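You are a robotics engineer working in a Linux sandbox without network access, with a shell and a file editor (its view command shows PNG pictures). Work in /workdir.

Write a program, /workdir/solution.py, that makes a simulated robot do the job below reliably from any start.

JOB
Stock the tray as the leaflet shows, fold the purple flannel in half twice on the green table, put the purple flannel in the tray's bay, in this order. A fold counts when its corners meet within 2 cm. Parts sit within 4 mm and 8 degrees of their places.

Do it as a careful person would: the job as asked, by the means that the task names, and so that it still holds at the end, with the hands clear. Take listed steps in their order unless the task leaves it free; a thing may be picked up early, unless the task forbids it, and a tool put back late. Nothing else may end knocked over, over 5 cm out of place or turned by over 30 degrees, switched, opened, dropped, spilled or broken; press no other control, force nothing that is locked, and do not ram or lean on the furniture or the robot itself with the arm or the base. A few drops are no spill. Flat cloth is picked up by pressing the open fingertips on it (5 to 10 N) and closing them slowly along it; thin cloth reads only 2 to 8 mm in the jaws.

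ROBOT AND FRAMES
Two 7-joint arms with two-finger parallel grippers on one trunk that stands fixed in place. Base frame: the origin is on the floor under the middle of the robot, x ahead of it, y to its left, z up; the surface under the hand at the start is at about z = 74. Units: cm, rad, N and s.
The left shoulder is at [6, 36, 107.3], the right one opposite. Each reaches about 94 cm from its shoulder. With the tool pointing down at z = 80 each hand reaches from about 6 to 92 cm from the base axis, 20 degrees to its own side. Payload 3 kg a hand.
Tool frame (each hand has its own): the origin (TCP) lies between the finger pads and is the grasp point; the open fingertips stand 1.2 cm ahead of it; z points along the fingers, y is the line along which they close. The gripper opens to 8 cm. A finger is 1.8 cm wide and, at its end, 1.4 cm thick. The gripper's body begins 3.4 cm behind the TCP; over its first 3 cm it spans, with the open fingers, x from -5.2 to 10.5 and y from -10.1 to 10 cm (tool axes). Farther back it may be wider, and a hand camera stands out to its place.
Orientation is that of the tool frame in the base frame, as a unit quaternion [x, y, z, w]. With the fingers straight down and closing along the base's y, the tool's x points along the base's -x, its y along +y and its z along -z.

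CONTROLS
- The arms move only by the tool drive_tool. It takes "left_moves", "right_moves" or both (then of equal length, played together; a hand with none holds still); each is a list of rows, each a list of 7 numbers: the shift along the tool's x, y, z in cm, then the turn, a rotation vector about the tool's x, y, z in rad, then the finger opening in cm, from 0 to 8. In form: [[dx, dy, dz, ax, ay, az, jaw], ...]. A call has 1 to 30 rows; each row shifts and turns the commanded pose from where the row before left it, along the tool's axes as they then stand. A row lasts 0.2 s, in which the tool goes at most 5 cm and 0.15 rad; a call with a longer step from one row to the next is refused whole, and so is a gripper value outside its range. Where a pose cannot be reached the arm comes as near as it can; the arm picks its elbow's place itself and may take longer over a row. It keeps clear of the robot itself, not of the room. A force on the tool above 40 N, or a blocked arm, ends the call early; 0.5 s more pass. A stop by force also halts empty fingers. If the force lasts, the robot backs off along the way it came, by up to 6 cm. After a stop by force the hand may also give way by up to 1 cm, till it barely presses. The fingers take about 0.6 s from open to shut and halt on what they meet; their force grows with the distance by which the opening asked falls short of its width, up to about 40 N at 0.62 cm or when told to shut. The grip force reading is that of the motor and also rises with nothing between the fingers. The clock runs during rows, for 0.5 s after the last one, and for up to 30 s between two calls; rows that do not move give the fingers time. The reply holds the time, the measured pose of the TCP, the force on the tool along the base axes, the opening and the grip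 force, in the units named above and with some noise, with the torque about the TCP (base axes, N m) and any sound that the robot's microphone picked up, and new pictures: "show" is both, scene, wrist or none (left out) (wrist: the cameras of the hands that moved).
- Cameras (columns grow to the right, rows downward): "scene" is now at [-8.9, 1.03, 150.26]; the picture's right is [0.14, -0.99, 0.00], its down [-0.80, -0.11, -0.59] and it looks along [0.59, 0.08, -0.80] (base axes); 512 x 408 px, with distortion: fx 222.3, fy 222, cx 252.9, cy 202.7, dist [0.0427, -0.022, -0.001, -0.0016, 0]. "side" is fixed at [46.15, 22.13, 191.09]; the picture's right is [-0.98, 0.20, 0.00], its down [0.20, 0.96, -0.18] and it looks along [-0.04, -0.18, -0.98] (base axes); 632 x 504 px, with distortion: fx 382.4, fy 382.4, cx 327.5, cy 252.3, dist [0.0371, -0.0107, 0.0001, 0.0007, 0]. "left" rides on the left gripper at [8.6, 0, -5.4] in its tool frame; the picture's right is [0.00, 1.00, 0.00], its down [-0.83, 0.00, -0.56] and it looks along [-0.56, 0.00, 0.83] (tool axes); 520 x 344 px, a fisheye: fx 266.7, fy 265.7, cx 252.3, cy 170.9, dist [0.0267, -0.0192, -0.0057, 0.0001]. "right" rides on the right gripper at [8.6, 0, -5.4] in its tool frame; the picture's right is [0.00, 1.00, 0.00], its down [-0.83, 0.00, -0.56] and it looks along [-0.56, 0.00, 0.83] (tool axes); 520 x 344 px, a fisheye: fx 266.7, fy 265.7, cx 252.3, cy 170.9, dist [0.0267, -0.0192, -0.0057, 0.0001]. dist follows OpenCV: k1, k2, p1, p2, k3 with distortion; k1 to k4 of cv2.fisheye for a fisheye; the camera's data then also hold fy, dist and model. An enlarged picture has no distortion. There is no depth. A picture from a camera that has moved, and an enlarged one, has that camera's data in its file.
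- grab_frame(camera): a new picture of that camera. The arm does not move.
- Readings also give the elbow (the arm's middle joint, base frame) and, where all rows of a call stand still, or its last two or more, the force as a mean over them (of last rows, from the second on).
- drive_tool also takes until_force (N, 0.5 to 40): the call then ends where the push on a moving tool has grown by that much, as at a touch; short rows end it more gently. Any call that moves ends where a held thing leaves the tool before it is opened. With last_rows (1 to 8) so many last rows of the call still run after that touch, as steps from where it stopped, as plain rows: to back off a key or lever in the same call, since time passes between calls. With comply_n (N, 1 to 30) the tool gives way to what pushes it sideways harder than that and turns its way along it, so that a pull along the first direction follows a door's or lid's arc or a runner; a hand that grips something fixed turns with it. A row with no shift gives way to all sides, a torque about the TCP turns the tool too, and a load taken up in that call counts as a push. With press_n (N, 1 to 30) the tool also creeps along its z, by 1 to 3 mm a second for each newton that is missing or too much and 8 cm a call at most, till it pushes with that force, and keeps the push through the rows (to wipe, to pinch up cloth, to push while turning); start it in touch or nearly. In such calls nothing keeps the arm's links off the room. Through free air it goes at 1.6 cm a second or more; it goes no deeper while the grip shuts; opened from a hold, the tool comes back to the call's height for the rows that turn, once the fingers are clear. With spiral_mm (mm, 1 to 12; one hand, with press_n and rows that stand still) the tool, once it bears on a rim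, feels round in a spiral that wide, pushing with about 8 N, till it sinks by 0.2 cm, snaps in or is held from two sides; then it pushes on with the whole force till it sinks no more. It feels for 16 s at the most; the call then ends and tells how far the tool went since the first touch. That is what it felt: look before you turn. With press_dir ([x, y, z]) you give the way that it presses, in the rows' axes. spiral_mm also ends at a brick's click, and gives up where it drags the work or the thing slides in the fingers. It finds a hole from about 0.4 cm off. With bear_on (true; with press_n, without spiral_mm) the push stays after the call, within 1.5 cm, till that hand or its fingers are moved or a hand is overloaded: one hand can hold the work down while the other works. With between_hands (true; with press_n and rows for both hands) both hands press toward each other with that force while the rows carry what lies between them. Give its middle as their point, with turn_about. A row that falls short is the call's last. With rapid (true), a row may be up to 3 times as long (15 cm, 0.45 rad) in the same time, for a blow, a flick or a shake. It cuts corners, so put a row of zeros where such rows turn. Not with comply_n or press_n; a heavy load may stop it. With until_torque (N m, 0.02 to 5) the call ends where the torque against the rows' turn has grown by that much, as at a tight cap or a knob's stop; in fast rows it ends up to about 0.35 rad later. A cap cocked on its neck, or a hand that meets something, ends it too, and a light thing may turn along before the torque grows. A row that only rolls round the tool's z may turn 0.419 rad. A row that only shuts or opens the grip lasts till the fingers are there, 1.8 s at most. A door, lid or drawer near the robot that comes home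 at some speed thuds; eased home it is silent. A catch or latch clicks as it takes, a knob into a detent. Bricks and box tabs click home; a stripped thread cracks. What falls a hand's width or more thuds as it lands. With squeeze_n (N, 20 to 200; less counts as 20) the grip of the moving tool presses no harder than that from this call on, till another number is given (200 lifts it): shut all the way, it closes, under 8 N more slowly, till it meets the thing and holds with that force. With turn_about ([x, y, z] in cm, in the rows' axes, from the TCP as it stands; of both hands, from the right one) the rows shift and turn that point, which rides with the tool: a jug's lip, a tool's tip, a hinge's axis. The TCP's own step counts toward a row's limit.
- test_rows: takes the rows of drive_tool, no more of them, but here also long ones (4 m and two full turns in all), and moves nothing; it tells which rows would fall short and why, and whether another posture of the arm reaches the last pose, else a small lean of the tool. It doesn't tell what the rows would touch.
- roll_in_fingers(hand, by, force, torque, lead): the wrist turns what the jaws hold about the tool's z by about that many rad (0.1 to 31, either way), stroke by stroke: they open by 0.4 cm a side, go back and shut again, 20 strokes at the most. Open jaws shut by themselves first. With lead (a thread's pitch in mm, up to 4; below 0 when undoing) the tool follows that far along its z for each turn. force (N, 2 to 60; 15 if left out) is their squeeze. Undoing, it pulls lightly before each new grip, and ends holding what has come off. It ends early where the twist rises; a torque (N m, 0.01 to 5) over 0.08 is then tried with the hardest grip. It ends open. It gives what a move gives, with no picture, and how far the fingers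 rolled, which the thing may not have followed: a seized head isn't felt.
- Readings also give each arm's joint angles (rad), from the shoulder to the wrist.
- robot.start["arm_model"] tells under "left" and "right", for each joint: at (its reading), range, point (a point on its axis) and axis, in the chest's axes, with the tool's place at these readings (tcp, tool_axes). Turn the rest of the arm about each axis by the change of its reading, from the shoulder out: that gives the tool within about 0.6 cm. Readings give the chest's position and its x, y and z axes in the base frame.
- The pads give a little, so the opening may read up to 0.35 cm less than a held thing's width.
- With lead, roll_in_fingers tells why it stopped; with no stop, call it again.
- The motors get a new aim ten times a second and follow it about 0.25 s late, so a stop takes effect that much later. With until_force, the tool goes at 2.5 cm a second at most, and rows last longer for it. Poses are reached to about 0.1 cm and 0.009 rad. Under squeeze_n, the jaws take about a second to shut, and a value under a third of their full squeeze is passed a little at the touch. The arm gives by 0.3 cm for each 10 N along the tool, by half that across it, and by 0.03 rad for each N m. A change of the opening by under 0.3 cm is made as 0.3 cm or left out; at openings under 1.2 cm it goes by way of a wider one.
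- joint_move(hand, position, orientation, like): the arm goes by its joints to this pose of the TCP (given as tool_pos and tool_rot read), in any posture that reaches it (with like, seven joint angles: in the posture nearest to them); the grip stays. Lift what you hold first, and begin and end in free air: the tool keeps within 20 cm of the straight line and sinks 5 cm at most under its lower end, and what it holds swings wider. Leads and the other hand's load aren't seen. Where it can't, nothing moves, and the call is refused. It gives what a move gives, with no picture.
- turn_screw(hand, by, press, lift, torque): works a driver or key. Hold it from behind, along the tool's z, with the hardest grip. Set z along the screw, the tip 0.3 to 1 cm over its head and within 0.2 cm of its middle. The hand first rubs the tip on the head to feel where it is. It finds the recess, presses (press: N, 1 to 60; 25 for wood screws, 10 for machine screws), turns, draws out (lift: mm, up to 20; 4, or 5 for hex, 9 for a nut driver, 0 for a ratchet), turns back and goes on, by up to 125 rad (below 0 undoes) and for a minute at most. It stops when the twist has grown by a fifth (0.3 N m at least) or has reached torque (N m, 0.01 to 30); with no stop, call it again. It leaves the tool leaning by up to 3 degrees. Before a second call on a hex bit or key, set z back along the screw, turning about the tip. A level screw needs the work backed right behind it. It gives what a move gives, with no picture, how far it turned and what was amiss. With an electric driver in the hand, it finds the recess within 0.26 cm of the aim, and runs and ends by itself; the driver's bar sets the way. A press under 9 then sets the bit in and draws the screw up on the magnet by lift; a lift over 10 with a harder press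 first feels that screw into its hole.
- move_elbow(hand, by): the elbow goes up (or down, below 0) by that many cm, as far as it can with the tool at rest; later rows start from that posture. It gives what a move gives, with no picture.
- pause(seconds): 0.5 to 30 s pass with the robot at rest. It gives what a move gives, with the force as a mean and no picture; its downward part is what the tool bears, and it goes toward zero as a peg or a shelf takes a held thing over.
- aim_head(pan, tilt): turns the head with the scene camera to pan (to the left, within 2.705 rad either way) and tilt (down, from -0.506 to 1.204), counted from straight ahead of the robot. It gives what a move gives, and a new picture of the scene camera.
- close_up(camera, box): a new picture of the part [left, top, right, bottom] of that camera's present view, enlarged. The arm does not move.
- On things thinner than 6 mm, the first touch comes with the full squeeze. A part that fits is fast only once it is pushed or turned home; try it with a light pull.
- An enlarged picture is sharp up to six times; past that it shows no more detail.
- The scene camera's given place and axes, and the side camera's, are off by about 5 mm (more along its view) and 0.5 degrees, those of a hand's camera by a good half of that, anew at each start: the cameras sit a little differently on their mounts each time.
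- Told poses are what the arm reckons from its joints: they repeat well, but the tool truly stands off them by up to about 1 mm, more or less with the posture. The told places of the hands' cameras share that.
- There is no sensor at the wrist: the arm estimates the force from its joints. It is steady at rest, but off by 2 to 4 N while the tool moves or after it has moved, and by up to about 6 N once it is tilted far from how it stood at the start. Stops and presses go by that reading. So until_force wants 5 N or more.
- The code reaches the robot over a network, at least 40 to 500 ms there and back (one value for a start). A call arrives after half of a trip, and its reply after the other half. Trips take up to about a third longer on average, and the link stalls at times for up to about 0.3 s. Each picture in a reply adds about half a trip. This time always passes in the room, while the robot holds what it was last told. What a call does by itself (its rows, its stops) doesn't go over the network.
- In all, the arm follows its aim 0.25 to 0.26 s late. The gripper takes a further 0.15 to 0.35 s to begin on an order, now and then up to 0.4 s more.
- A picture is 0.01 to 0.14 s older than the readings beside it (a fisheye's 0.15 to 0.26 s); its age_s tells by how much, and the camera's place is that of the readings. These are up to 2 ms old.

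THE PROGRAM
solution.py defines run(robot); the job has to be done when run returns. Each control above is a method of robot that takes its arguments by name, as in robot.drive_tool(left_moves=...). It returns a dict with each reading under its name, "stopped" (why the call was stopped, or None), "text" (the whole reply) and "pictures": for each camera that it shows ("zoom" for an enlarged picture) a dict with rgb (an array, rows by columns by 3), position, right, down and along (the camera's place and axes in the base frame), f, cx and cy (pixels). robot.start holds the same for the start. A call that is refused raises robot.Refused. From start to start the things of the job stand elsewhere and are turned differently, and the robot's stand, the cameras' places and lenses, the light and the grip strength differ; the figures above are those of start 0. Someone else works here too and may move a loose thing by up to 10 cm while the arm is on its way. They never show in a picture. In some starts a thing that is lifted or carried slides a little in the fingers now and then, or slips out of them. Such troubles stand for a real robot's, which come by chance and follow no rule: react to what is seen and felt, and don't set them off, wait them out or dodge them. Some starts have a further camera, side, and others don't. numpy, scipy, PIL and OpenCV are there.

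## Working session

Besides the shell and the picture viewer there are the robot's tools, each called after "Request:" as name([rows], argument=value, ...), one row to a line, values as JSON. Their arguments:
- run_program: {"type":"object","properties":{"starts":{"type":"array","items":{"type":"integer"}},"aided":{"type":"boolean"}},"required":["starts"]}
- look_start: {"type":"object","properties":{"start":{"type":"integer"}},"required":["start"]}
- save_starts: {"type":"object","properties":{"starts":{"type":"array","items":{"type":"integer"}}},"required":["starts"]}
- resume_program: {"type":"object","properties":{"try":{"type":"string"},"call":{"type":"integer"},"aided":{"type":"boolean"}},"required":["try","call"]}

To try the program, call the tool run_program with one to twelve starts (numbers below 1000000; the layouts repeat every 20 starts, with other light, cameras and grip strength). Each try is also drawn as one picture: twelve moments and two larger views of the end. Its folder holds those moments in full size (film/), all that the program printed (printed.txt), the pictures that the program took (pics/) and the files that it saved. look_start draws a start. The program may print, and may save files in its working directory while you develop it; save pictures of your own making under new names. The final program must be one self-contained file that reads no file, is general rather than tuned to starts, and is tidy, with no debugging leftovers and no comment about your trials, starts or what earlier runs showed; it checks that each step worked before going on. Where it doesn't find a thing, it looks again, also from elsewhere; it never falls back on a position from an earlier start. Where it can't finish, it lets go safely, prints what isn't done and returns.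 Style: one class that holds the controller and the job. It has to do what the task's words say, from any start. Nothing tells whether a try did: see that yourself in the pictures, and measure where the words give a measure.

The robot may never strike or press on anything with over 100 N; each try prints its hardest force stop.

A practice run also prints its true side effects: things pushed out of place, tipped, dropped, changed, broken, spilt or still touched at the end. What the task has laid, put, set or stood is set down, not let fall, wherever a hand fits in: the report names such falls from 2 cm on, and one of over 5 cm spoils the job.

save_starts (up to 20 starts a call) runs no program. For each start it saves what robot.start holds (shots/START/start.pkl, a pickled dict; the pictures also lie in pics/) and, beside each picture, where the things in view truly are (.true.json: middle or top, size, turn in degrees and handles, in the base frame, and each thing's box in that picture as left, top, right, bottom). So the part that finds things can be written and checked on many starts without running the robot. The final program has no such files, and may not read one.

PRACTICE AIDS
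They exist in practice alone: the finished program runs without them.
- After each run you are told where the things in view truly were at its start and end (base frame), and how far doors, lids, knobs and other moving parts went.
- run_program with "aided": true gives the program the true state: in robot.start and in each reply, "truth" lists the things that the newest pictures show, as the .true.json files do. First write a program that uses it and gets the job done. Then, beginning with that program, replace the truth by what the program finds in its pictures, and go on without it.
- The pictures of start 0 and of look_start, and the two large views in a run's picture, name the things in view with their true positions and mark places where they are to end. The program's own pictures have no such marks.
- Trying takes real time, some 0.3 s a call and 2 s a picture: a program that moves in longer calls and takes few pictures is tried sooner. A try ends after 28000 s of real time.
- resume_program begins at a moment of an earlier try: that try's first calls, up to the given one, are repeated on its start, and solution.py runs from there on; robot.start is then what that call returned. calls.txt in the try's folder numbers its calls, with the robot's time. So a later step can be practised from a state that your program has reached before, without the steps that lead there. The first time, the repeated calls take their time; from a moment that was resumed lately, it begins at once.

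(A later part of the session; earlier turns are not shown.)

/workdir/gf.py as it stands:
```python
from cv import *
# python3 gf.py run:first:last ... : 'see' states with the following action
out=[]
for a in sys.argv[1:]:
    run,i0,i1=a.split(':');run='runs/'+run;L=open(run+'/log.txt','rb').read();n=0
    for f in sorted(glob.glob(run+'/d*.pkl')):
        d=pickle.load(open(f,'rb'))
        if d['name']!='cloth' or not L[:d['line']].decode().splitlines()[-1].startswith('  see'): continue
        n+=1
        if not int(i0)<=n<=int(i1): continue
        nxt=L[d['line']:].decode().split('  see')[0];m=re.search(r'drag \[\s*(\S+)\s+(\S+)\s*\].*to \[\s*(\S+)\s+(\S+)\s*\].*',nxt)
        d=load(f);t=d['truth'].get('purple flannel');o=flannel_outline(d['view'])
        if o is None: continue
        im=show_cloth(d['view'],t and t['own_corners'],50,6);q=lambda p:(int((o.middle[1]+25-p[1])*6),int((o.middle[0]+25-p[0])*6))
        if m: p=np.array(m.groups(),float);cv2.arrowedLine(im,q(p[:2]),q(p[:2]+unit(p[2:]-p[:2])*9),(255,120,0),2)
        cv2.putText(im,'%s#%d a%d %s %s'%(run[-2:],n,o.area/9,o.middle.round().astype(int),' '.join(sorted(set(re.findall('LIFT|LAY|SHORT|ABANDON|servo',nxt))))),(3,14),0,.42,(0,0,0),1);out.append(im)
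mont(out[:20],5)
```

View /workdir/v/a.png

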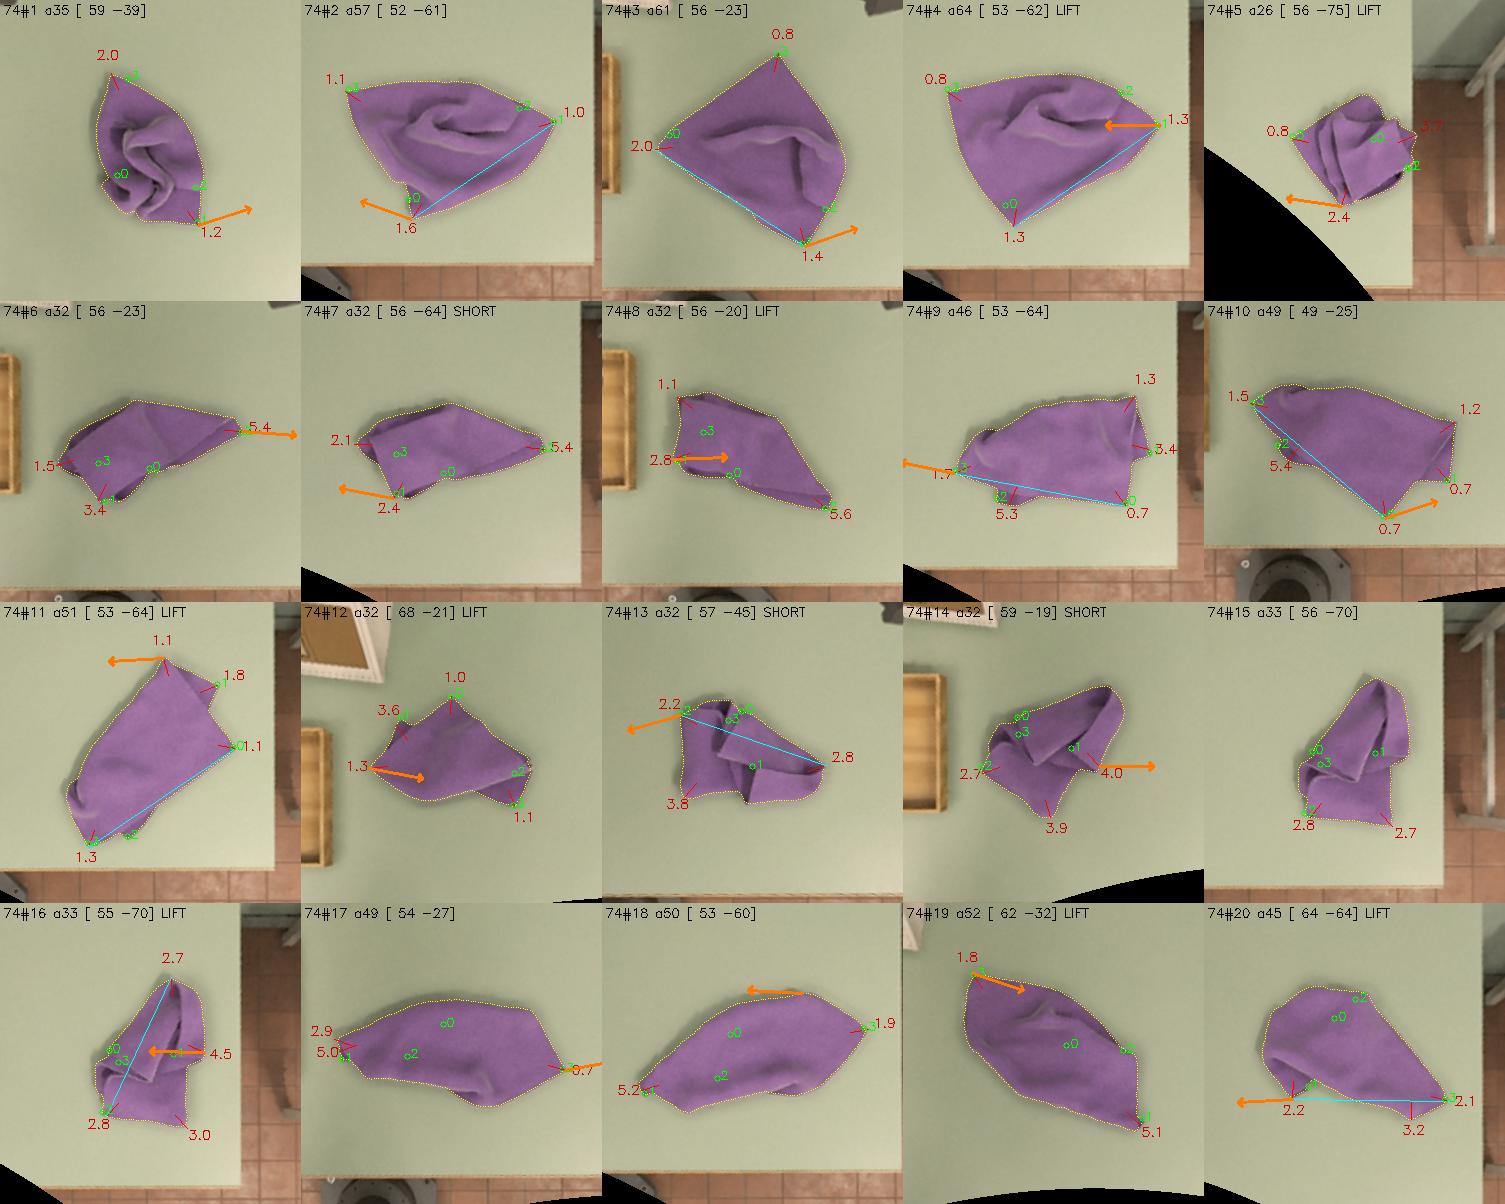

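```bash
cd /workdir && for s in 80 85; do grep -B9 ABANDON runs/030_start$s/log.txt | grep -v "changed\|press" | sed -E 's/open .* own/own/' | cut -c1-170; done; echo; awk '/area 705/{p=1} /area 703/{p=0} p' runs/030_start79/log.txt | sed -E 's/open .* own/own/' | cut -c1-150; grep -h -B3 STOP runs/030*/log.txt | grep -v "changed\|press" | cut -c1-170
```

```text
  hover own [[41.7, -7.2, 75.2], [32.5, -32.1, 74.9], [54.9, -45.9, 74.9], [59.7, -27.2, 74.3]]
    joints right [-2.084, -0.707, 2.231, 2.051, 0.801, 0.791, -2.005]
  hover own [[41.7, -7.2, 75.2], [32.5, -32.1, 74.9], [54.9, -45.9, 74.9], [59.7, -27.2, 74.3]]
    joints left [0.709, 0.438, 0.176, 2.124, -0.136, 0.595, 1.513]
    pinch 1 0.73 0.28 18.7 8.2 z1.76 z1.51
  SHORT [ 31.83 117.41  42.17   4.22] [array([ 30.5 ,  -8.53, 106.  ]), array([ 30.5 , -33.53, 106.  ])]
  ABANDON [0.28, 0.59]
--
  hover own [[54.4, -6.1, 74.9], [34.4, -26.0, 75.0], [52.5, -47.7, 74.8], [64.1, -28.9, 74.3]]
    joints right [-2.124, -0.946, 2.065, 1.895, 1.03, 0.99, -1.698]
  hover own [[54.4, -6.1, 74.9], [34.4, -26.0, 75.0], [52.5, -47.7, 74.8], [64.1, -28.9, 74.3]]
    joints left [0.623, 0.614, 0.122, 1.81, -0.103, 0.728, 0.792]
    pinch 1 0.67 0.39 13.2 4.7 z1.71 z1.54
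  SHORT [38.87 89.31 45.46 27.48] [array([ 30.5 ,  -8.53, 106.  ]), array([ 30.5 , -33.53, 106.  ])]
  ABANDON [0.39, 0.64]
  hover own [[70.0, -18.8, 74.3], [44.8, -3.8, 74.3], [29.4, -27.4, 74.3], [54.0, -43.8, 74.3]]
    joints right [0.822, 0.709, -0.616, 1.817, 0.55, 0.798, -1.871]
  hover own [[70.0, -18.8, 74.3], [44.8, -3.8, 74.3], [29.4, -27.4, 74.3], [54.0, -43.8, 74.3]]
    joints left [0.651, 0.429, 0.154, 2.135, -0.119, 0.579, 1.175]
    pinch 1 0.34 0.6 9.1 5.3 z1.57 z1.53
  SHORT [ 34.14 104.59  46.87  13.49] [array([ 30.5 ,  -3.41, 106.  ]), array([ 30.5 , -28.41, 106.  ])]
  ABANDON [0.62, 0.34]

state 0 t 907.0 area 705 [29.24 29.4 ] fill 0.82 [  1.38 -50.03]
  hover own [[59.9, -40.8, 74.3], [81.0, -28.4, 74.6], [58.8, -10.0, 74.3], [41.8, -32.6, 74.3]]
    joints right [-2.409, -1.216, 2.1, 1.26, 1.037, 1.215, -1.932]
  SHORT [5.33 2.58] [array([ 58.95, -11.68,  84.35])]
  untangle left [0.644, 0.726, 0.023, 1.555, -0.021, 0.867, 0.764] [0.73 0.3  0.   2.   0.   1.2  0.87]
  SHORT [5.33 2.58] [array([ 58.95, -11.68,  84.35])]
  hover own [[59.9, -40.8, 74.3], [81.0, -28.4, 74.6], [58.8, -10.0, 74.3], [41.8, -32.6, 74.3]]
    joints left [0.644, 0.726, 0.023, 1.557, -0.021, 0.866, 0.764]
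  see own [[59.9, -40.8, 74.3], [81.0, -28.4, 74.6], [58.8, -10.0, 74.3], [41.8, -32.6, 74.3]]
state 0 t 925.8 area 702 [29.19 29.41] fill 0.82 [  1.4  -49.89]
  hover own [[59.9, -40.8, 74.3], [81.0, -28.4, 74.6], [58.8, -10.0, 74.3], [41.8, -32.6, 74.3]]
    joints right [-2.398, -1.218, 2.093, 1.269, 1.042, 1.216, -1.922]
  SHORT [5.25 2.87] [array([ 58.92, -11.6 ,  84.35])]
  untangle left [0.642, 0.716, 0.024, 1.576, -0.017, 0.852, 0.771] [0.73 0.3  0.   2.   0.   1.2  0.88]
  SHORT [5.29 2.99] [array([ 58.92, -11.6 ,  84.35])]
  hover own [[59.9, -40.8, 74.3], [81.0, -28.4, 74.6], [58.8, -10.0, 74.3], [41.8, -32.6, 74.3]]
    joints left [0.642, 0.714, 0.024, 1.576, -0.017, 0.85, 0.771]
  see own [[59.9, -40.8, 74.3], [81.0, -28.4, 74.6], [58.8, -10.0, 74.3], [41.8, -32.6, 74.3]]
  sight soap 0.70 E[-0.01  0.03  0.  ] y1 t0/0
  held 0.68 0.89 0.87 dev [-0.22  0.08  0.16][-0.  0. -0.] E[ 0.05 -0.15 -0.18] y1 t0/0
  grip 3.5 35.4
  STOP stopped in row 5 (left hand): the held thing left the tool; the commanded pose is now the measured one
--
    pinch 1 0.17 0.4 z2.20
  drag [ 56.75 -80.38] flaw 1.3 to [ 56.5 -10. ] turn 158 LIFT SKIM 0.8
  STOP stopped in row 20 (right hand): the held thing left the tool; the commanded pose is now the measured one
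--
    pinch 1 0.26 0.7 z2.29
  drag [47.69  2.29] flaw 1.2 to [ 46.5 -67. ] turn -164 LIFT SKIM 0.8
  STOP stopped in row 3 (right hand): the held thing left the tool; the commanded pose is now the measured one
--
  sight black 0.74 E[-0.01 -0.03  0.  ] y-42 t0/0
  held 0.77 0.60 0.58 dev [ 0.05  0.05 -0.01][-0. -1. -1.] E[-0.    0.07  0.05] y-41 t1/0
  grip 2.62 25.9
  STOP stopped in row 8 (left hand): the held thing left the tool; the commanded pose is now the measured one
--
  sight black 0.82 E[-0.1  -0.07 -0.07] y-179 t90/90
  held 0.87 0.73 0.71 dev [ 0.05 -0.05 -0.01][0. 2. 1.] E[-0.07 -0.02  0.06] y172 t88/90
  grip 2.56 25.9
  STOP stopped in row 23 (left hand): the held thing left the tool; the commanded pose is now the measured one
--
    pinch 1 0.25 -0.2 z3.20
  drag [ 60.75 -48.33] flaw 3.5 to [ 60.5 -11. ] turn 107 LIFT SKIM 1.8
  STOP stopped in row 19 (right hand): the held thing left the tool; the commanded pose is now the measured one
--
  sight tumbler 0.82 E[0.13 0.   0.  ] y0 t0/0
  held 0.83 0.76 0.75 dev [ 0.07 -0.02 -0.1 ][-0.  0.  0.] E[0.06 0.05 0.06] y0 t0/0
  grip 5.26 35.0
  STOP stopped in row 5 (left hand): the held thing left the tool; the commanded pose is now the measured one
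--
  held 0.63 0.72 0.56 dev [ 0.17  0.06 -0.15][-0. -0. -0.] E[ 0.13 -0.04  0.18] y-0 t0/0
  label turn 2 doubt 2 E[-0.03 -0.09  0.  ] y2 t0/0
  grip 2.64 20.0
  STOP stopped in row 7 (left hand): the held thing left the tool; the commanded pose is now the measured one
```

```bash
cd /workdir && python3 gf.py 030_start76:22:29 030_start79:14:20 030_start80:26:30
```

```text
(no output)
```

View /workdir/v/a.png

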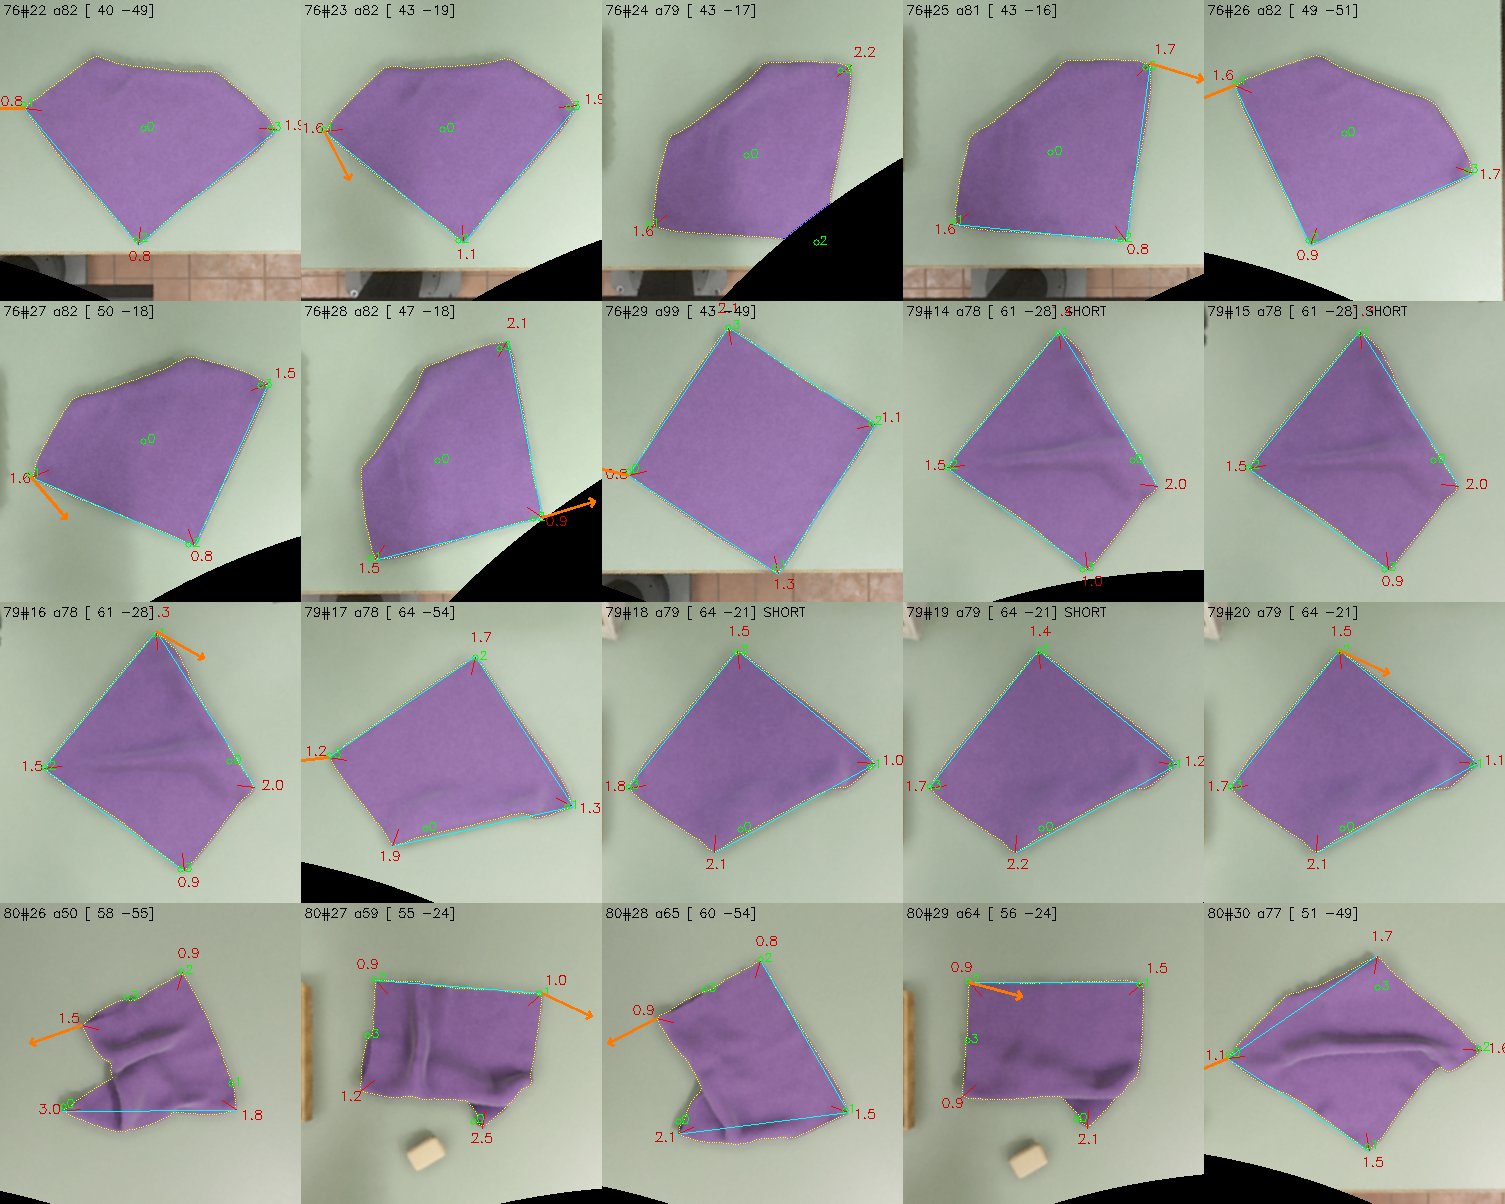

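```bash
cd /workdir && cat ga.py; python3 ga.py runs/030*; cat cv.py
```

```text
# per-stage corner offsets: python3 ga.py runs...
import sys,re,numpy as np
np.set_printoptions(precision=1,suppress=True,linewidth=200)
for run in sys.argv[1:]:
    L=open(run+'/log.txt').read().splitlines();idx=None
    print('==',run[-11:])
    for i,l in enumerate(L):
        m=re.match(r'  see open \S+ own (\[\[.*\]\]) GAP (\S+)',l)
        if not m: continue
        C=np.array(eval(m[1]));st=[x for x in L[i+1:i+4] if x.startswith('state')];st=st[0][6] if st else '?'
        if st=='1':
            o=np.argsort(C[:,1]);R=sorted(o[:2],key=lambda k:C[k,2]);Lf=sorted(o[2:],key=lambda k:C[k,2]);idx=[Lf[0],Lf[1],R[1],R[0]]
            D=C[idx];print(' f1 gap',m[2],'L top-bot',D[1]-D[0],'R top-bot',D[2]-D[3],'z',D[:,2]-74,'len %.1f'%np.linalg.norm(D[0]-D[3]))
        elif idx:
            D=C[idx];print(' f2 gap',m[2],'at',D[0],'rel',*(D[1:]-D[0]))
== 030_start74
== 030_start75
 f1 gap 2.64 L top-bot [0.9 0.4 1.6] R top-bot [1.3 2.3 0.5] z [0.3 1.9 0.8 0.3] len 29.7
 f2 gap 0.94 at [ 38.7 -11.8  74.3] rel [0.8 0.5 0.6] [0.4 0.6 2.4] [ 0.7 -0.1  2.5]
 f2 gap 1.58 at [51.  12.5 74.9] rel [0.4 0.7 0.1] [-0.9  1.3  1.1] [-0.5  0.6  1.8]
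== 030_start76
 f1 gap 1.14 L top-bot [0.4 0.6 0.4] R top-bot [-0.3  1.1  0.5] z [0.6 1.  1.3 0.8] len 29.4
 f2 gap 0.81 at [36.3  2.1 74.4] rel [0.4 0.7 0.3] [0.  0.6 1.1] [0.3 0.2 1.9]
 f1 gap 2.41 L top-bot [0.9 1.4 0.6] R top-bot [ 1.8 -1.6  1.1] z [0.5 1.1 1.5 0.4] len 27.6
 f2 gap 2.64 at [37.8  5.6 74.4] rel [1.  1.4 0.7] [2.3 1.3 1.6] [0.4 0.9 1.9]
 f2 gap 1.80 at [43.5 27.6 75. ] rel [0.4 1.4 0.9] [1.  0.9 2.1] [-0.7  0.3  1.5]
== 030_start77
 f1 gap 0.85 L top-bot [0.4 0.  1.8] R top-bot [0.3 0.8 0.5] z [0.3 2.1 0.8 0.3] len 29.5
 f2 gap 1.12 at [38.7 -3.5 74.3] rel [0.1 0.1 0.6] [0.5 0.4 2.4] [ 0.3 -0.7  2.5]
 f1 gap 1.58 L top-bot [1.5 0.5 0.5] R top-bot [0.4 1.5 1.9] z [0.3 0.8 2.3 0.4] len 29.6
 f2 gap 1.48 at [39.  -0.6 74.3] rel [1.3 0.7 0.5] [0.5 0.7 0.8] [ 0.2 -0.1  2.8]
 f2 gap 4.03 at [52.2 19.3 75.3] rel [ 2.   3.5 -0.4] [1.4 3.7 0.1] [0.9 3.5 2.4]
== 030_start78
 f1 gap 1.40 L top-bot [1.1 0.5 0.1] R top-bot [0.1 1.4 1.8] z [0.5 0.6 2.1 0.3] len 29.7
== 030_start79
 f1 gap 1.71 L top-bot [0.5 1.1 0.2] R top-bot [-0.2  1.7  1.6] z [0.7 0.9 2.2 0.6] len 29.3
 f1 gap 1.20 L top-bot [-1.2  0.1  1.2] R top-bot [-0.9  0.2  0.1] z [0.9 2.1 0.9 0.8] len 29.1
 f2 gap 1.64 at [39.6 -3.4 74.3] rel [-1.3  0.2  0.6] [-1.   1.3  1.8] [-0.4 -0.2  1.7]
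 f2 gap 2.66 at [55.6 22.  74.9] rel [-1.3  1.2  0.9] [-1.5  2.2  2.3] [-1.   0.6  2.7]
 f2 gap 2.50 at [55.7 21.9 74.9] rel [-1.3  1.1  0.7] [-1.5  2.   2.2] [-1.   0.5  2.5]
== 030_start80
 f1 gap 1.93 L top-bot [1.8 0.7 0.7] R top-bot [0.9 1.2 0.7] z [0.3 1.  1.  0.3] len 28.1
== 030_start81
 f1 gap 1.28 L top-bot [-0.1 -0.2  1.5] R top-bot [ 0.8 -1.   0.1] z [0.3 1.8 0.4 0.3] len 28.6
 f1 gap 1.14 L top-bot [0.  0.5 0.5] R top-bot [0.3 1.1 0.1] z [1.1 1.6 0.9 0.8] len 29.3
 f2 gap 1.49 at [48.5  1.8 74.3] rel [0.  0.5 0.4] [0.5 1.4 2. ] [0.  0.2 2. ]
 f2 gap 1.73 at [64.5 27.5 74.9] rel [-1.3  0.   0.2] [-1.4  0.9  1.2] [-1.7 -0.3  1.4]
== 030_start82
 f1 gap 1.12 L top-bot [ 0.4 -0.2  2. ] R top-bot [0.2 1.1 0.5] z [0.3 2.3 0.8 0.3] len 29.8
 f2 gap 1.10 at [38.4  1.5 74.3] rel [0.  0.  0.7] [0.4 0.3 2.4] [ 0.3 -0.8  2.5]
 f1 gap 1.30 L top-bot [1.1 0.7 0.3] R top-bot [ 0.5 -1.2  0.2] z [0.3 0.6 1.6 1.4] len 27.9
 f2 gap 1.39 at [39.3  4.  74.3] rel [0.9 0.7 0.2] [0.  0.1 1.7] [-0.4  0.2  1.2]
 f2 gap 1.66 at [53.5 27.4 74.9] rel [0.5 1.  0.1] [-0.6  0.3  1.4] [-1.   0.3  0.8]
== 030_start83
 f1 gap 1.49 L top-bot [0.6 0.8 0.1] R top-bot [ 1.  -1.1  0.5] z [0.7 0.8 0.8 0.3] len 28.2
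 f2 gap 1.53 at [36.4  8.2 74.5] rel [0.5 0.8 0.2] [1.3 0.8 1.6] [0.3 1.1 1.8]
 f2 gap 1.58 at [49.8 32.9 74.9] rel [0.  0.5 0.5] [0.1 0.  1.7] [-1.4  0.5  1.5]
== 030_start84
 f1 gap 1.97 L top-bot [0.9 0.8 0. ] R top-bot [-1.   1.7  0.3] z [0.3 0.3 0.6 0.3] len 29.6
 f1 gap 1.75 L top-bot [0.9 0.9 0.3] R top-bot [-0.7  1.6  1.2] z [0.3 0.6 1.5 0.3] len 29.6
 f2 gap 1.96 at [36.7 10.4 74.3] rel [0.8 1.  0. ] [1.2 1.2 1.5] [1.9 0.5 2.3]
 f2 gap 1.25 at [48.4 32.8 74.9] rel [0.5 0.8 0. ] [0.6 1.1 1.5] [0.7 0.8 2.8]
== 030_start85
 f1 gap 1.55 L top-bot [0.2 0.9 0.9] R top-bot [-0.4  1.5  1.6] z [0.3 1.2 1.9 0.3] len 29.0
 f2 gap 1.73 at [36.2 -3.2 74.3] rel [0.1 0.9 0.6] [-0.3  0.3  1.1] [ 0.4 -0.8  2.9]
from dv import *
def show_cloth(v,C=None,size=50,px=9,centre=None,marks=()):
    o=flannel_outline(v)
    c=centre if centre is not None else o.middle if o is not None else v.eye[:2]
    xs=c[0]-span(size/2,1/px);ys=c[1]-span(size/2,1/px);P=project(v,at(grid(xs,ys),74.3));im=(sample(v.rgb,P)*in_picture(v,P)[...,None]).astype(np.uint8)
    im=np.uint8(255*(im/255.)**.7)
    q=lambda p:(int((ys[0]-p[1])*px),int((xs[0]-p[0])*px))
    if o is not None:
        for p,s in zip(o.points[::2],o.seen[::2]): im[np.clip(q(p)[1],0,len(im)-1),np.clip(q(p)[0],0,len(im)-1)]=(255,255,0) if s else (0,0,255)
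        K=outline_corners(o)
        for k in K: cv2.line(im,q(k.tip),q(k.tip+3*k.inward),(255,0,0),1);cv2.putText(im,'%.1f'%k.flaw,q(k.tip-2.5*k.inward+(0,1.5)),0,.45,(200,0,0),1)
        for a,b in flannel_edges(o,K): cv2.line(im,q(a.tip),q(b.tip),(0,255,255),1)
    if C is not None:
        for i,p in enumerate(C): cv2.circle(im,q(p),3,(0,255,0),1);cv2.putText(im,str(i),q(np.array(p[:2])+(-.3,-.6)),0,.4,(0,255,0),1)
    for p in marks: cv2.drawMarker(im,q(p),(255,128,0),0,8)
    return im
def mont(out,cols,f='v/a.png'):
    while len(out)%cols: out.append(out[0]*0)
    cv2.imwrite(f,np.vstack([np.hstack(out[i:i+cols]) for i in range(0,len(out),cols)])[...,::-1])
if __name__=='__main__':
    # python3 cv.py regex cols size run...
    out=[];size=int(sys.argv[3]);cols=int(sys.argv[2])
    for run in sys.argv[4:]:
        L=open(run+'/log.txt','rb').read()
        for f in sorted(glob.glob(run+'/d*.pkl')):
            d=pickle.load(open(f,'rb'));line=L[:d['line']].decode().splitlines()[-1]
            if d['name']=='cloth' and re.search(sys.argv[1],line+' '+f[-8:]) and len(out)<24:
                d=load(f);t=d['truth'].get('purple flannel');im=show_cloth(d['view'],t and t['own_corners'],size,1500//cols/size,d.get('centre'),d.get('marks',()))
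                cv2.putText(im,run.split('start')[-1]+' '+f[-7:-4]+line[:22],(3,14),0,.45,(0,0,0),1);out.append(im)
    mont(out,cols)
```

```bash
cd /workdir && python3 cv.py 'see.*GAP' 6 36 runs/030_start{75,76,77,79,83,84}
```

```text
(no output)
```

View /workdir/v/a.png

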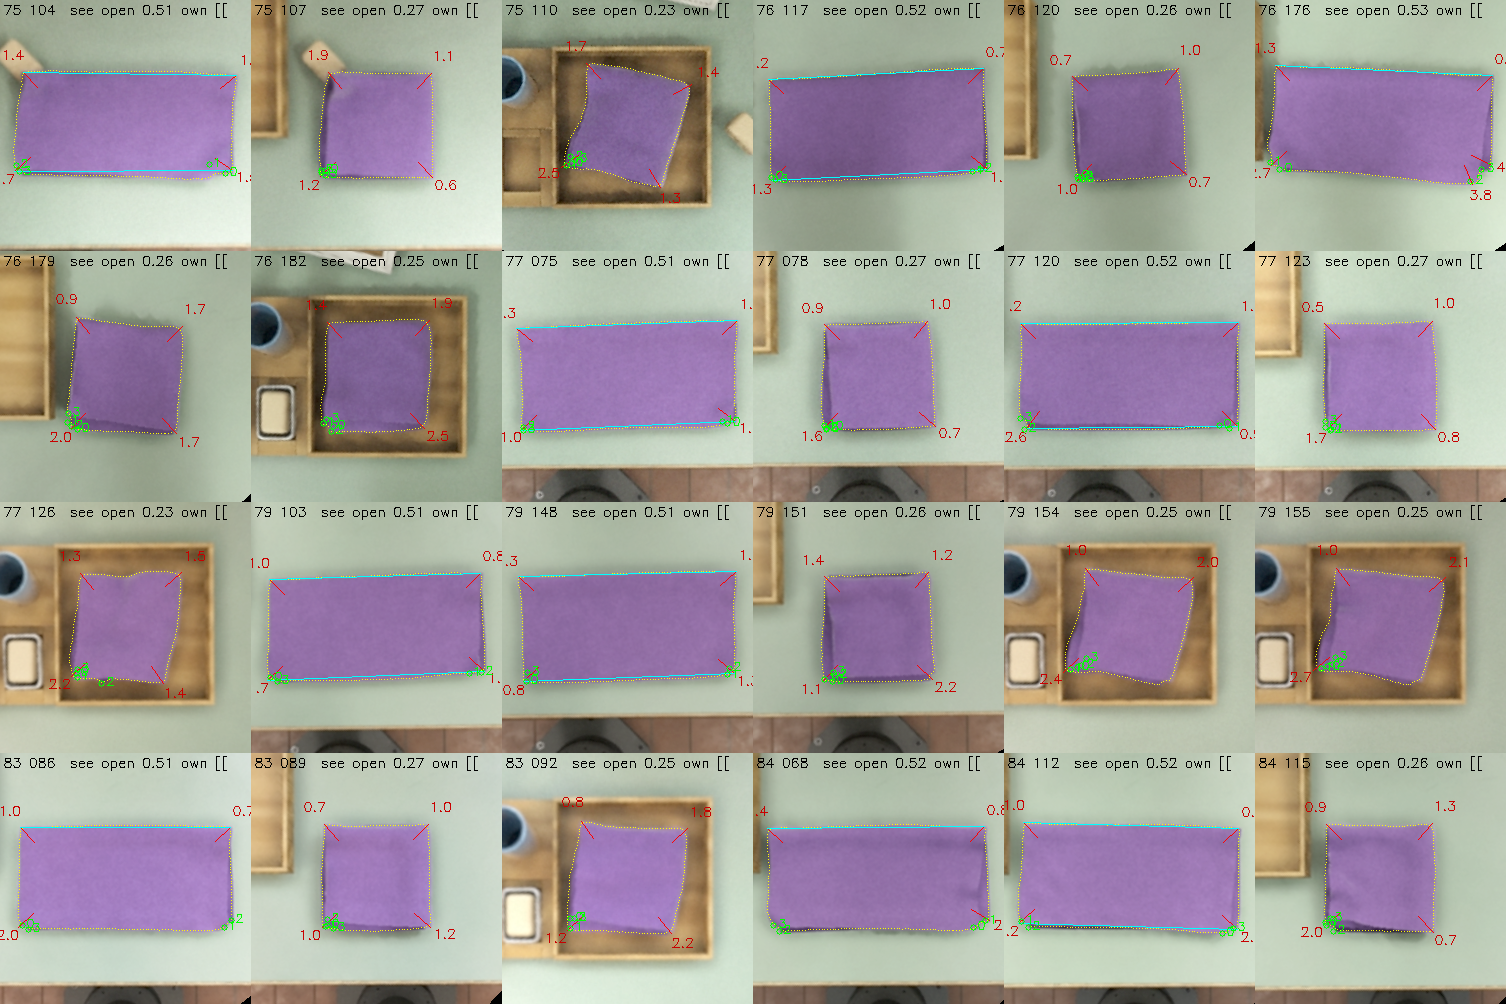

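```bash
cd /workdir && ls -d runs/02[6-9]* | tr '\n' ' '; echo; cat m_exp.py | cut -c1-190
```

```text
runs/026_start62 runs/026_start63 runs/026_start64 runs/026_start65 runs/026_start66 runs/026_start67 runs/026_start68 runs/026_start69 runs/026_start70 runs/026_start71 runs/026_start72 runs/026_start73 runs/027_start70 runs/028_start65 runs/029_start65 

    def truth(self, hand='right'):
        view = self.look(hand); cloth(self, view, 'exp')
        return np.array(TRUTH['purple flannel']['own_corners'])

    def exp_carry(self, k, last):
        rng = self.rng
        outline = self.see_flannel('left'); C = np.array(TRUTH['purple flannel']['own_corners'])
        box = flannel_box(outline, self.fold_yaw); along, across = box.axes
        if abs(box.size - 16).max() > 3: return False
        corner = box.middle - box.size[0] / 2 * along + box.size[1] / 2 * across
        mode = 'near3' if last else rng.choice(['near3', 'near5', 'near11', 'far', 'spine']); rise = 1.2
        w, d = box.size[1], box.size[0]
        tip, inward = {'near3': (corner - 3 * across, along), 'near5': (corner - 5 * across, along), 'near11': (corner - 11 * across, along),
                       'far': (corner + d * along - w / 2 * across, -along), 'spine': (corner + d / 2 * along - w * across, across)}[mode]
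        yaw = heading(-across) if mode != 'spine' else heading(along)
        view, _ = self.hover_over('left', tip, inward, yaw, 4)
        if not self.pinch({'left': SimpleNamespace(tip=tip, inward=inward, yaw=yaw, view=view)}, 4): return True
        start = self.tool('left'); gap = self.gap('left'); p0 = start[:2, 3]
        far = {'near3': corner + 15.5 * (along - across), 'near5': corner + 15.5 * along - 12 * across, 'near11': corner + 15.5 * along - 3 * across}.get(mode, p0 + 11 * inward)
        way = unit(far - p0); L = max(norm(far - p0), 13)
        turn = -heading(along); R = pose(turn=(0, 0, turn))[:2, :2]
        goal = (self.tray[:2, 3] + BAY + (-7.8, 8.3) if last else self.home) + R @ (p0 - corner); way2 = R @ way; zf = 0.6 * last
        yaw = yaw_and_lean(start)[0]
        lifted = [raised(start, 2), within_reach('left', at(p0 + 0.35 * L * way, TABLE + 0.6 * L), yaw), within_reach('left', at(p0 + 0.8 * L * way, TABLE + L + 6), yaw)]
        laying = [within_reach('left', at(goal + x * L * way2, TABLE + zf + z), yaw + turn) for x, z in ((0.9, L + 6), (0.9, L + 1.5), (0.6, 0.68 * L + 1.5), (0.25, 0.35 * L + 1.5), (0, 3.6)
        self.move('left', lifted + laying[:1], step=2, rest=4); H = self.truth('left') - self.tool('left')[:3, 3]
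        self.move('left', laying[1:], step=1.5, rest=2); f = self.reading['left_ft_force']; B = self.truth('left')
        self.release({'left': R @ inward}, 6.5, still=0.7, rise=rise + 0.6 * last)
        E = self.truth('left')
        def spread(C): return norm(C[:, None, :2] - C[None, :, :2], axis=-1).max()
        o = np.argsort(C[:, 2])
        log('CARRY', k, mode, 'gap', gap, 'before %.2f hang %.2f laid %.2f after %.2f' % (spread(C), norm(H[:, None] - H[None], axis=-1).max(), spread(B), spread(E)), 'land', E[:, :2].mean(0
        self.fold_yaw = 0; self.flannel = goal + 5 * way2
        return True

    def exp_wipe(self):
        outline = self.see_flannel('left'); C = np.array(TRUTH['purple flannel']['own_corners']); o = np.argsort(C[:, 2])
        box = flannel_box(outline, self.fold_yaw); along, across = box.axes
        if abs(box.size - 16).max() > 3: return
        p = C[o[3], :2] + 3.5 * (along - across); d = C[o[:3], :2].mean(0) - C[o[3], :2]; d = 1.5 * unit(d); z = self.rng.choice([2.3, 2.8])
        self.travel('left', hand_pose(at(p, TABLE + 8), -90), 0.5)
        self.move('left', [hand_pose(at(p, TABLE + z), -90)], step=1, rest=2); f = self.reading['left_ft_force']; B = self.truth('left')
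        self.move('left', [hand_pose(at(p + d, TABLE + z), -90)], step=0.4, rest=2)
        self.move('left', [hand_pose(at(p + d, TABLE + 10), -90)], step=1.5, rest=2); E = self.truth('left')
        log('WIPE', z, 'F', f, 'd', d, 'press', *(B - C)[o].round(1), 'moves', *(E - C)[o].round(1))

    def put_in_bay(self, box):
        self.park('right'); self.home = np.array([max(self.front + 6, 38), self.tray_side() - 6])
        for k in range(4):
            if not self.exp_carry(k, False): break
        self.exp_wipe()
        self.exp_carry(9, True)
        self.see_flannel('left'); self.check_tray(); log('STOCKED', len(self.stocked), 't', self.reading['t']); self.park(); self.look('scene'); final(self)
        raise StopIteration

    def do(self):
        self.set_up(); self.stock_tray(); self.check_tray(); self.stock_tray(); self.park(); self.scene = self.look('scene'); final(self)
        self.rng = np.random.default_rng(int(self.scene.rgb.sum()))
        try: self.fold_and_store()
        except StopIteration: pass


def run(robot):
    WelcomeTrayJob(robot).do()
```

```bash
cd /workdir && grep -h "^CARRY" runs/026*/log.txt | awk '{print $3, $5, $7, $11, $13}' | sort | awk '{a[$1]=a[$1] " " $3 ">" $4 ">" $5} END{for(k in a) print k, a[k]}'; grep -h "^CARRY" runs/026*/log.txt | head -3 | cut -c1-250; grep -h "^WIPE" runs/026*/log.txt | head -5 | cut -c1-230; python3 ga.py runs/026* | grep f1 | cut -c1-100
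```

```text
far  1.20>2.02>2.06 1.90>7.62>7.53 1.78>2.90>2.97 3.51>3.69>3.76 1.22>5.52>5.66
spine  1.51>5.33>5.40 1.30>1.60>1.70 4.20>3.40>3.51 2.90>4.55>4.66 3.76>2.82>2.91 2.60>3.31>3.41 1.12>1.56>1.50 3.33>3.41>3.41 2.02>4.20>4.20
near11  3.41>10.61>12.18 2.38>4.48>2.90 2.69>3.21>2.69 5.66>8.30>7.76 1.70>2.78>2.69 2.20>3.83>3.28 1.57>2.33>1.84 1.62>3.40>2.91
near3  7.68>22.14>21.56 9.01>24.83>25.16 2.91>24.37>25.15 12.18>22.92>23.66 7.53>12.03>11.55 4.38>3.92>4.25 2.97>3.00>2.78 3.28>2.62>3.33 2.31>2.47>2.38 2.64>1.70>1.43 1.56>1.87>1.78 1.53>2.96>1.51 1.63>2.57>1.56 1.30>2.60>1.63 4.66>9.80>9.02 1.99>1.90>2.60 2.71>2.82>3.07 3.41>3.30>2.83 2.25>3.60>3.76
near5  5.40>4.30>4.30 2.91>4.14>2.64 1.90>3.94>1.53 2.06>3.13>1.90 1.84>1.30>1.62 1.84>1.77>1.99 2.69>3.99>2.44 1.50>5.12>1.22
CARRY 0 near11 gap 1.31 before 1.57 hang 5.88 laid 2.33 after 1.84 land [ 0.67 -2.25] moves [ 0.1 -0. ] [0.3 0.3] [0.  0.1] [-0.4 -0.4] F 2.3
CARRY 1 near5 gap 1.3 before 1.84 hang 2.93 laid 1.30 after 1.62 land [ 2.88 -0.57] moves [-0.1 -0.1] [ 0.  -0.1] [-0.2  0.1] [0.2 0.1] F 2.1
CARRY 2 near11 gap 1.34 before 1.62 hang 5.30 laid 3.40 after 2.91 land [-0.17 -2.55] moves [-1.2 -0.3] [0.2 0.4] [0.5 0.1] [ 0.5 -0.2] F 2.1
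WIPE 2.8 F [-1.0, -0.6, 4.3] d [-1.18  0.93] press [0.1 0.2 0. ] [0.  0.1 0.2] [ 0.1 -0.1  0.4] [ 0.  -0.1  0.3] moves [-1.1  1.   0. ] [-1.1  1.   0. ] [-1.1  1.   0. ] [-1.2  1.   0. ]
WIPE 2.8 F [0.9, -0.6, 3.6] d [-1.23 -0.85] press [ 0.   0.1 -0.1] [0. 0. 0.] [0.  0.1 0.4] [ 0.  -0.1  0.1] moves [-1.2 -0.7  0. ] [-1.2 -0.7  0. ] [-1.2 -0.7  0. ] [-1.2 -0.7  0. ]
WIPE 2.3 F [-0.6, -0.7, 7.5] d [ 1.37 -0.62] press [-0.1  0.6  0. ] [0.  0.5 0.2] [0.  0.5 0.7] [0.  0.2 0.6] moves [1.4 0.2 0. ] [ 1.6  0.  -0.1] [ 1.6  0.1 -0.2] [ 1.4  0.  -0.1]
WIPE 2.3 F [-0.3, 0.9, 11.3] d [-0.44  1.44] press [ 0.   0.  -0.2] [ 0.  -0.3 -0.3] [-0.2 -0.8 -0.1] [-0.2 -1.  -1. ] moves [-0.1  2.  -0.8] [-0.3  1.9 -0.8] [-0.5  1.8 -0.8] [-0.7  1.9 -0.8]
WIPE 2.3 F [-0.5, 1.4, 3.3] d [ 0.61 -1.37] press [0. 0. 0.] [ 0.1  0.1 -0.2] [-0.1 -0.1 -0.2] [ 0.1  0.  -0.2] moves [ 0.9 -1.2  0.1] [ 0.5 -1.3  0. ] [ 0.3 -1.4  0. ] [ 0.4 -1.3 -0.1]
 f1 gap 0.82 L top-bot [ 0.5 -0.5  2. ] R top-bot [0.2 0.8 0.5] z [0.3 2.3 0.8 0.3] len 29.7
 f1 gap 1.12 L top-bot [0.  0.3 0.6] R top-bot [0.5 1.  0.5] z [0.3 0.9 0.8 0.3] len 29.4
 f1 gap 0.41 L top-bot [0.2 0.  1.9] R top-bot [-0.1  0.4  1. ] z [0.3 2.2 1.3 0.3] len 29.6
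 f1 gap 1.06 L top-bot [0.3 0.2 0.5] R top-bot [-0.7  0.8  0.4] z [0.3 0.8 0.7 0.3] len 29.5
 f1 gap 0.85 L top-bot [ 0.  -0.1  1.8] R top-bot [-0.6  0.6  0.3] z [0.3 2.1 0.6 0.3] len 29.6
 f1 gap 1.49 L top-bot [0.6 1.  0. ] R top-bot [-0.5  1.4  0.5] z [0.3 0.3 0.8 0.3] len 29.3
 f1 gap 1.35 L top-bot [0.3 0.  0.5] R top-bot [-0.9  1.   0.2] z [0.3 0.8 0.6 0.4] len 29.7
 f1 gap 2.90 L top-bot [-2.9  0.1  2.1] R top-bot [-2.1  1.1  2.8] z [0.3 2.4 3.1 0.3] len 29.5
 f1 gap 1.12 L top-bot [ 1.  -0.5  1.7] R top-bot [0.6 0.5 0.5] z [0.3 2.  0.8 0.3] len 29.7
 f1 gap 1.24 L top-bot [-0.7 -0.7  0.2] R top-bot [0.3 1.2 1.4] z [0.6 0.8 1.7 0.3] len 30.1
 f1 gap 0.42 L top-bot [-0.3 -0.1  0.5] R top-bot [-0.3  0.3  0.4] z [1.1 1.6 1.2 0.8] len 29.3
```

```bash
cd /workdir && for s in 75 76 77 79 81 82 83 84 85; do t=$(grep -m1 "^state 2" runs/030_start$s/log.txt | awk '{print $4}'); c=$(awk -v t=$t '$2+0<=t+0.05 && $4=="drive_tool"{c=$1} END{print c}' runs/030_start$s/calls.txt); echo -n "$s t=$t call=$c; "; done; echo; cat m_top.py | head -30; cat dv.py | head -20
```

```text
75 t=625.6 call=342; 76 t=831.8 call=450; 77 t=500.7 call=244; 79 t=1159.4 call=583; 81 t=751.7 call=366; 82 t=531.3 call=280; 83 t=536.6 call=282; 84 t=929.0 call=442; 85 t=765.2 call=341; 

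    def do(self):
        restore(self); self.flannel = np.array([45., -15]); self.folds = 1
        for up, roll in ((0.9, 0), (0.9, 6), (0.6, 0), (0.6, 5), (1.2, 6), (0.3, 0), (0, 0)):
            outline = self.see_flannel('right'); C0 = np.array(TRUTH['purple flannel']['own_corners'])
            corner = min(outline_corners(outline), key=lambda c: c.tip[0] + c.tip[1])
            PINCHES[1] = (4.0, 4.5, roll, TABLE + 1.35 + up)
            aim = self.aim_at_corner('right', corner, 110)
            if aim is None: continue
            o = np.argsort(norm(C0[:, :2] - corner.tip, axis=1))[:2]; o = o[np.argsort(C0[o, 2])]
            if self.pinch({'right': aim}, 1):
                X = self.tool('right'); self.move('right', [raised(X, 7)], step=2, rest=2); self.look('right')
                C = np.array(TRUTH['purple flannel']['own_corners']); g = self.gap('right')
                log('TOP', up, roll, 'before', *(C0[o] - at(corner.tip, TABLE)).round(1), 'lifted z', C[o, 2] - TABLE, g)
                self.move('right', [raised(X, 1.2)], step=2); self.release({'right': aim.inward}, 4.5)
            else: log('TOP', up, roll, 'missed')


def run(robot):
    WelcomeTrayJob(robot).do()
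# view dumps: python3 dv.py run_dir 'regex' [max] -> v/a.png ; draws model lines
import sys,pickle,glob,re,cv2,numpy as np
src=open('src/a_vision.py').read()+(open('src/a2_cloth.py').read() if glob.glob('src/a2_cloth.py') else '')+open('src/b_plan.py').read();exec(src)
def load(f):
    d=pickle.load(open(f,'rb'));p=dict(d['picture']);p['rgb']=cv2.imdecode(p['rgb'],1);d['view']=make_view(p,d['mount'],d['boxes']);return d
def draw(d,z=1.5):
    v=d['view'];im=cv2.resize(v.rgb,None,fx=z,fy=z,interpolation=cv2.INTER_CUBIC)
    if d['X'] is not None and (d['name'] in SHAPES or d['name']=='tray'):
        L=tray_lines if d['name']=='tray' else part_lines(SHAPES[d['name']])
        P=apply(d['X'],L(v,d['X'])[0]);s=in_sight(v,P)
        for q,ok in zip(project(v,P),s): cv2.circle(im,tuple(int(t) for t in (q+.5)*z),1,(255,0,0) if ok else (0,0,255),-1)
    return im
if __name__=='__main__':
    run=sys.argv[1];L=open(run+'/log.txt','rb').read();out=[]
    for f in sorted(glob.glob(run+'/d*.pkl')):
        n=pickle.load(open(f,'rb'))['line'];line=L[:n].decode().splitlines()[-1]
        if re.search(sys.argv[2],line+' '+f[-8:]):
            print(f[-8:],line[:100]);im=draw(load(f),1.2);cv2.putText(im,f[-8:-4],(5,20),0,.6,(255,255,0),2);out.append(im)
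            if len(out)>=(int(sys.argv[3]) if len(sys.argv)>3 else 4): break
    while len(out)%2: out.append(out[0]*0)
```

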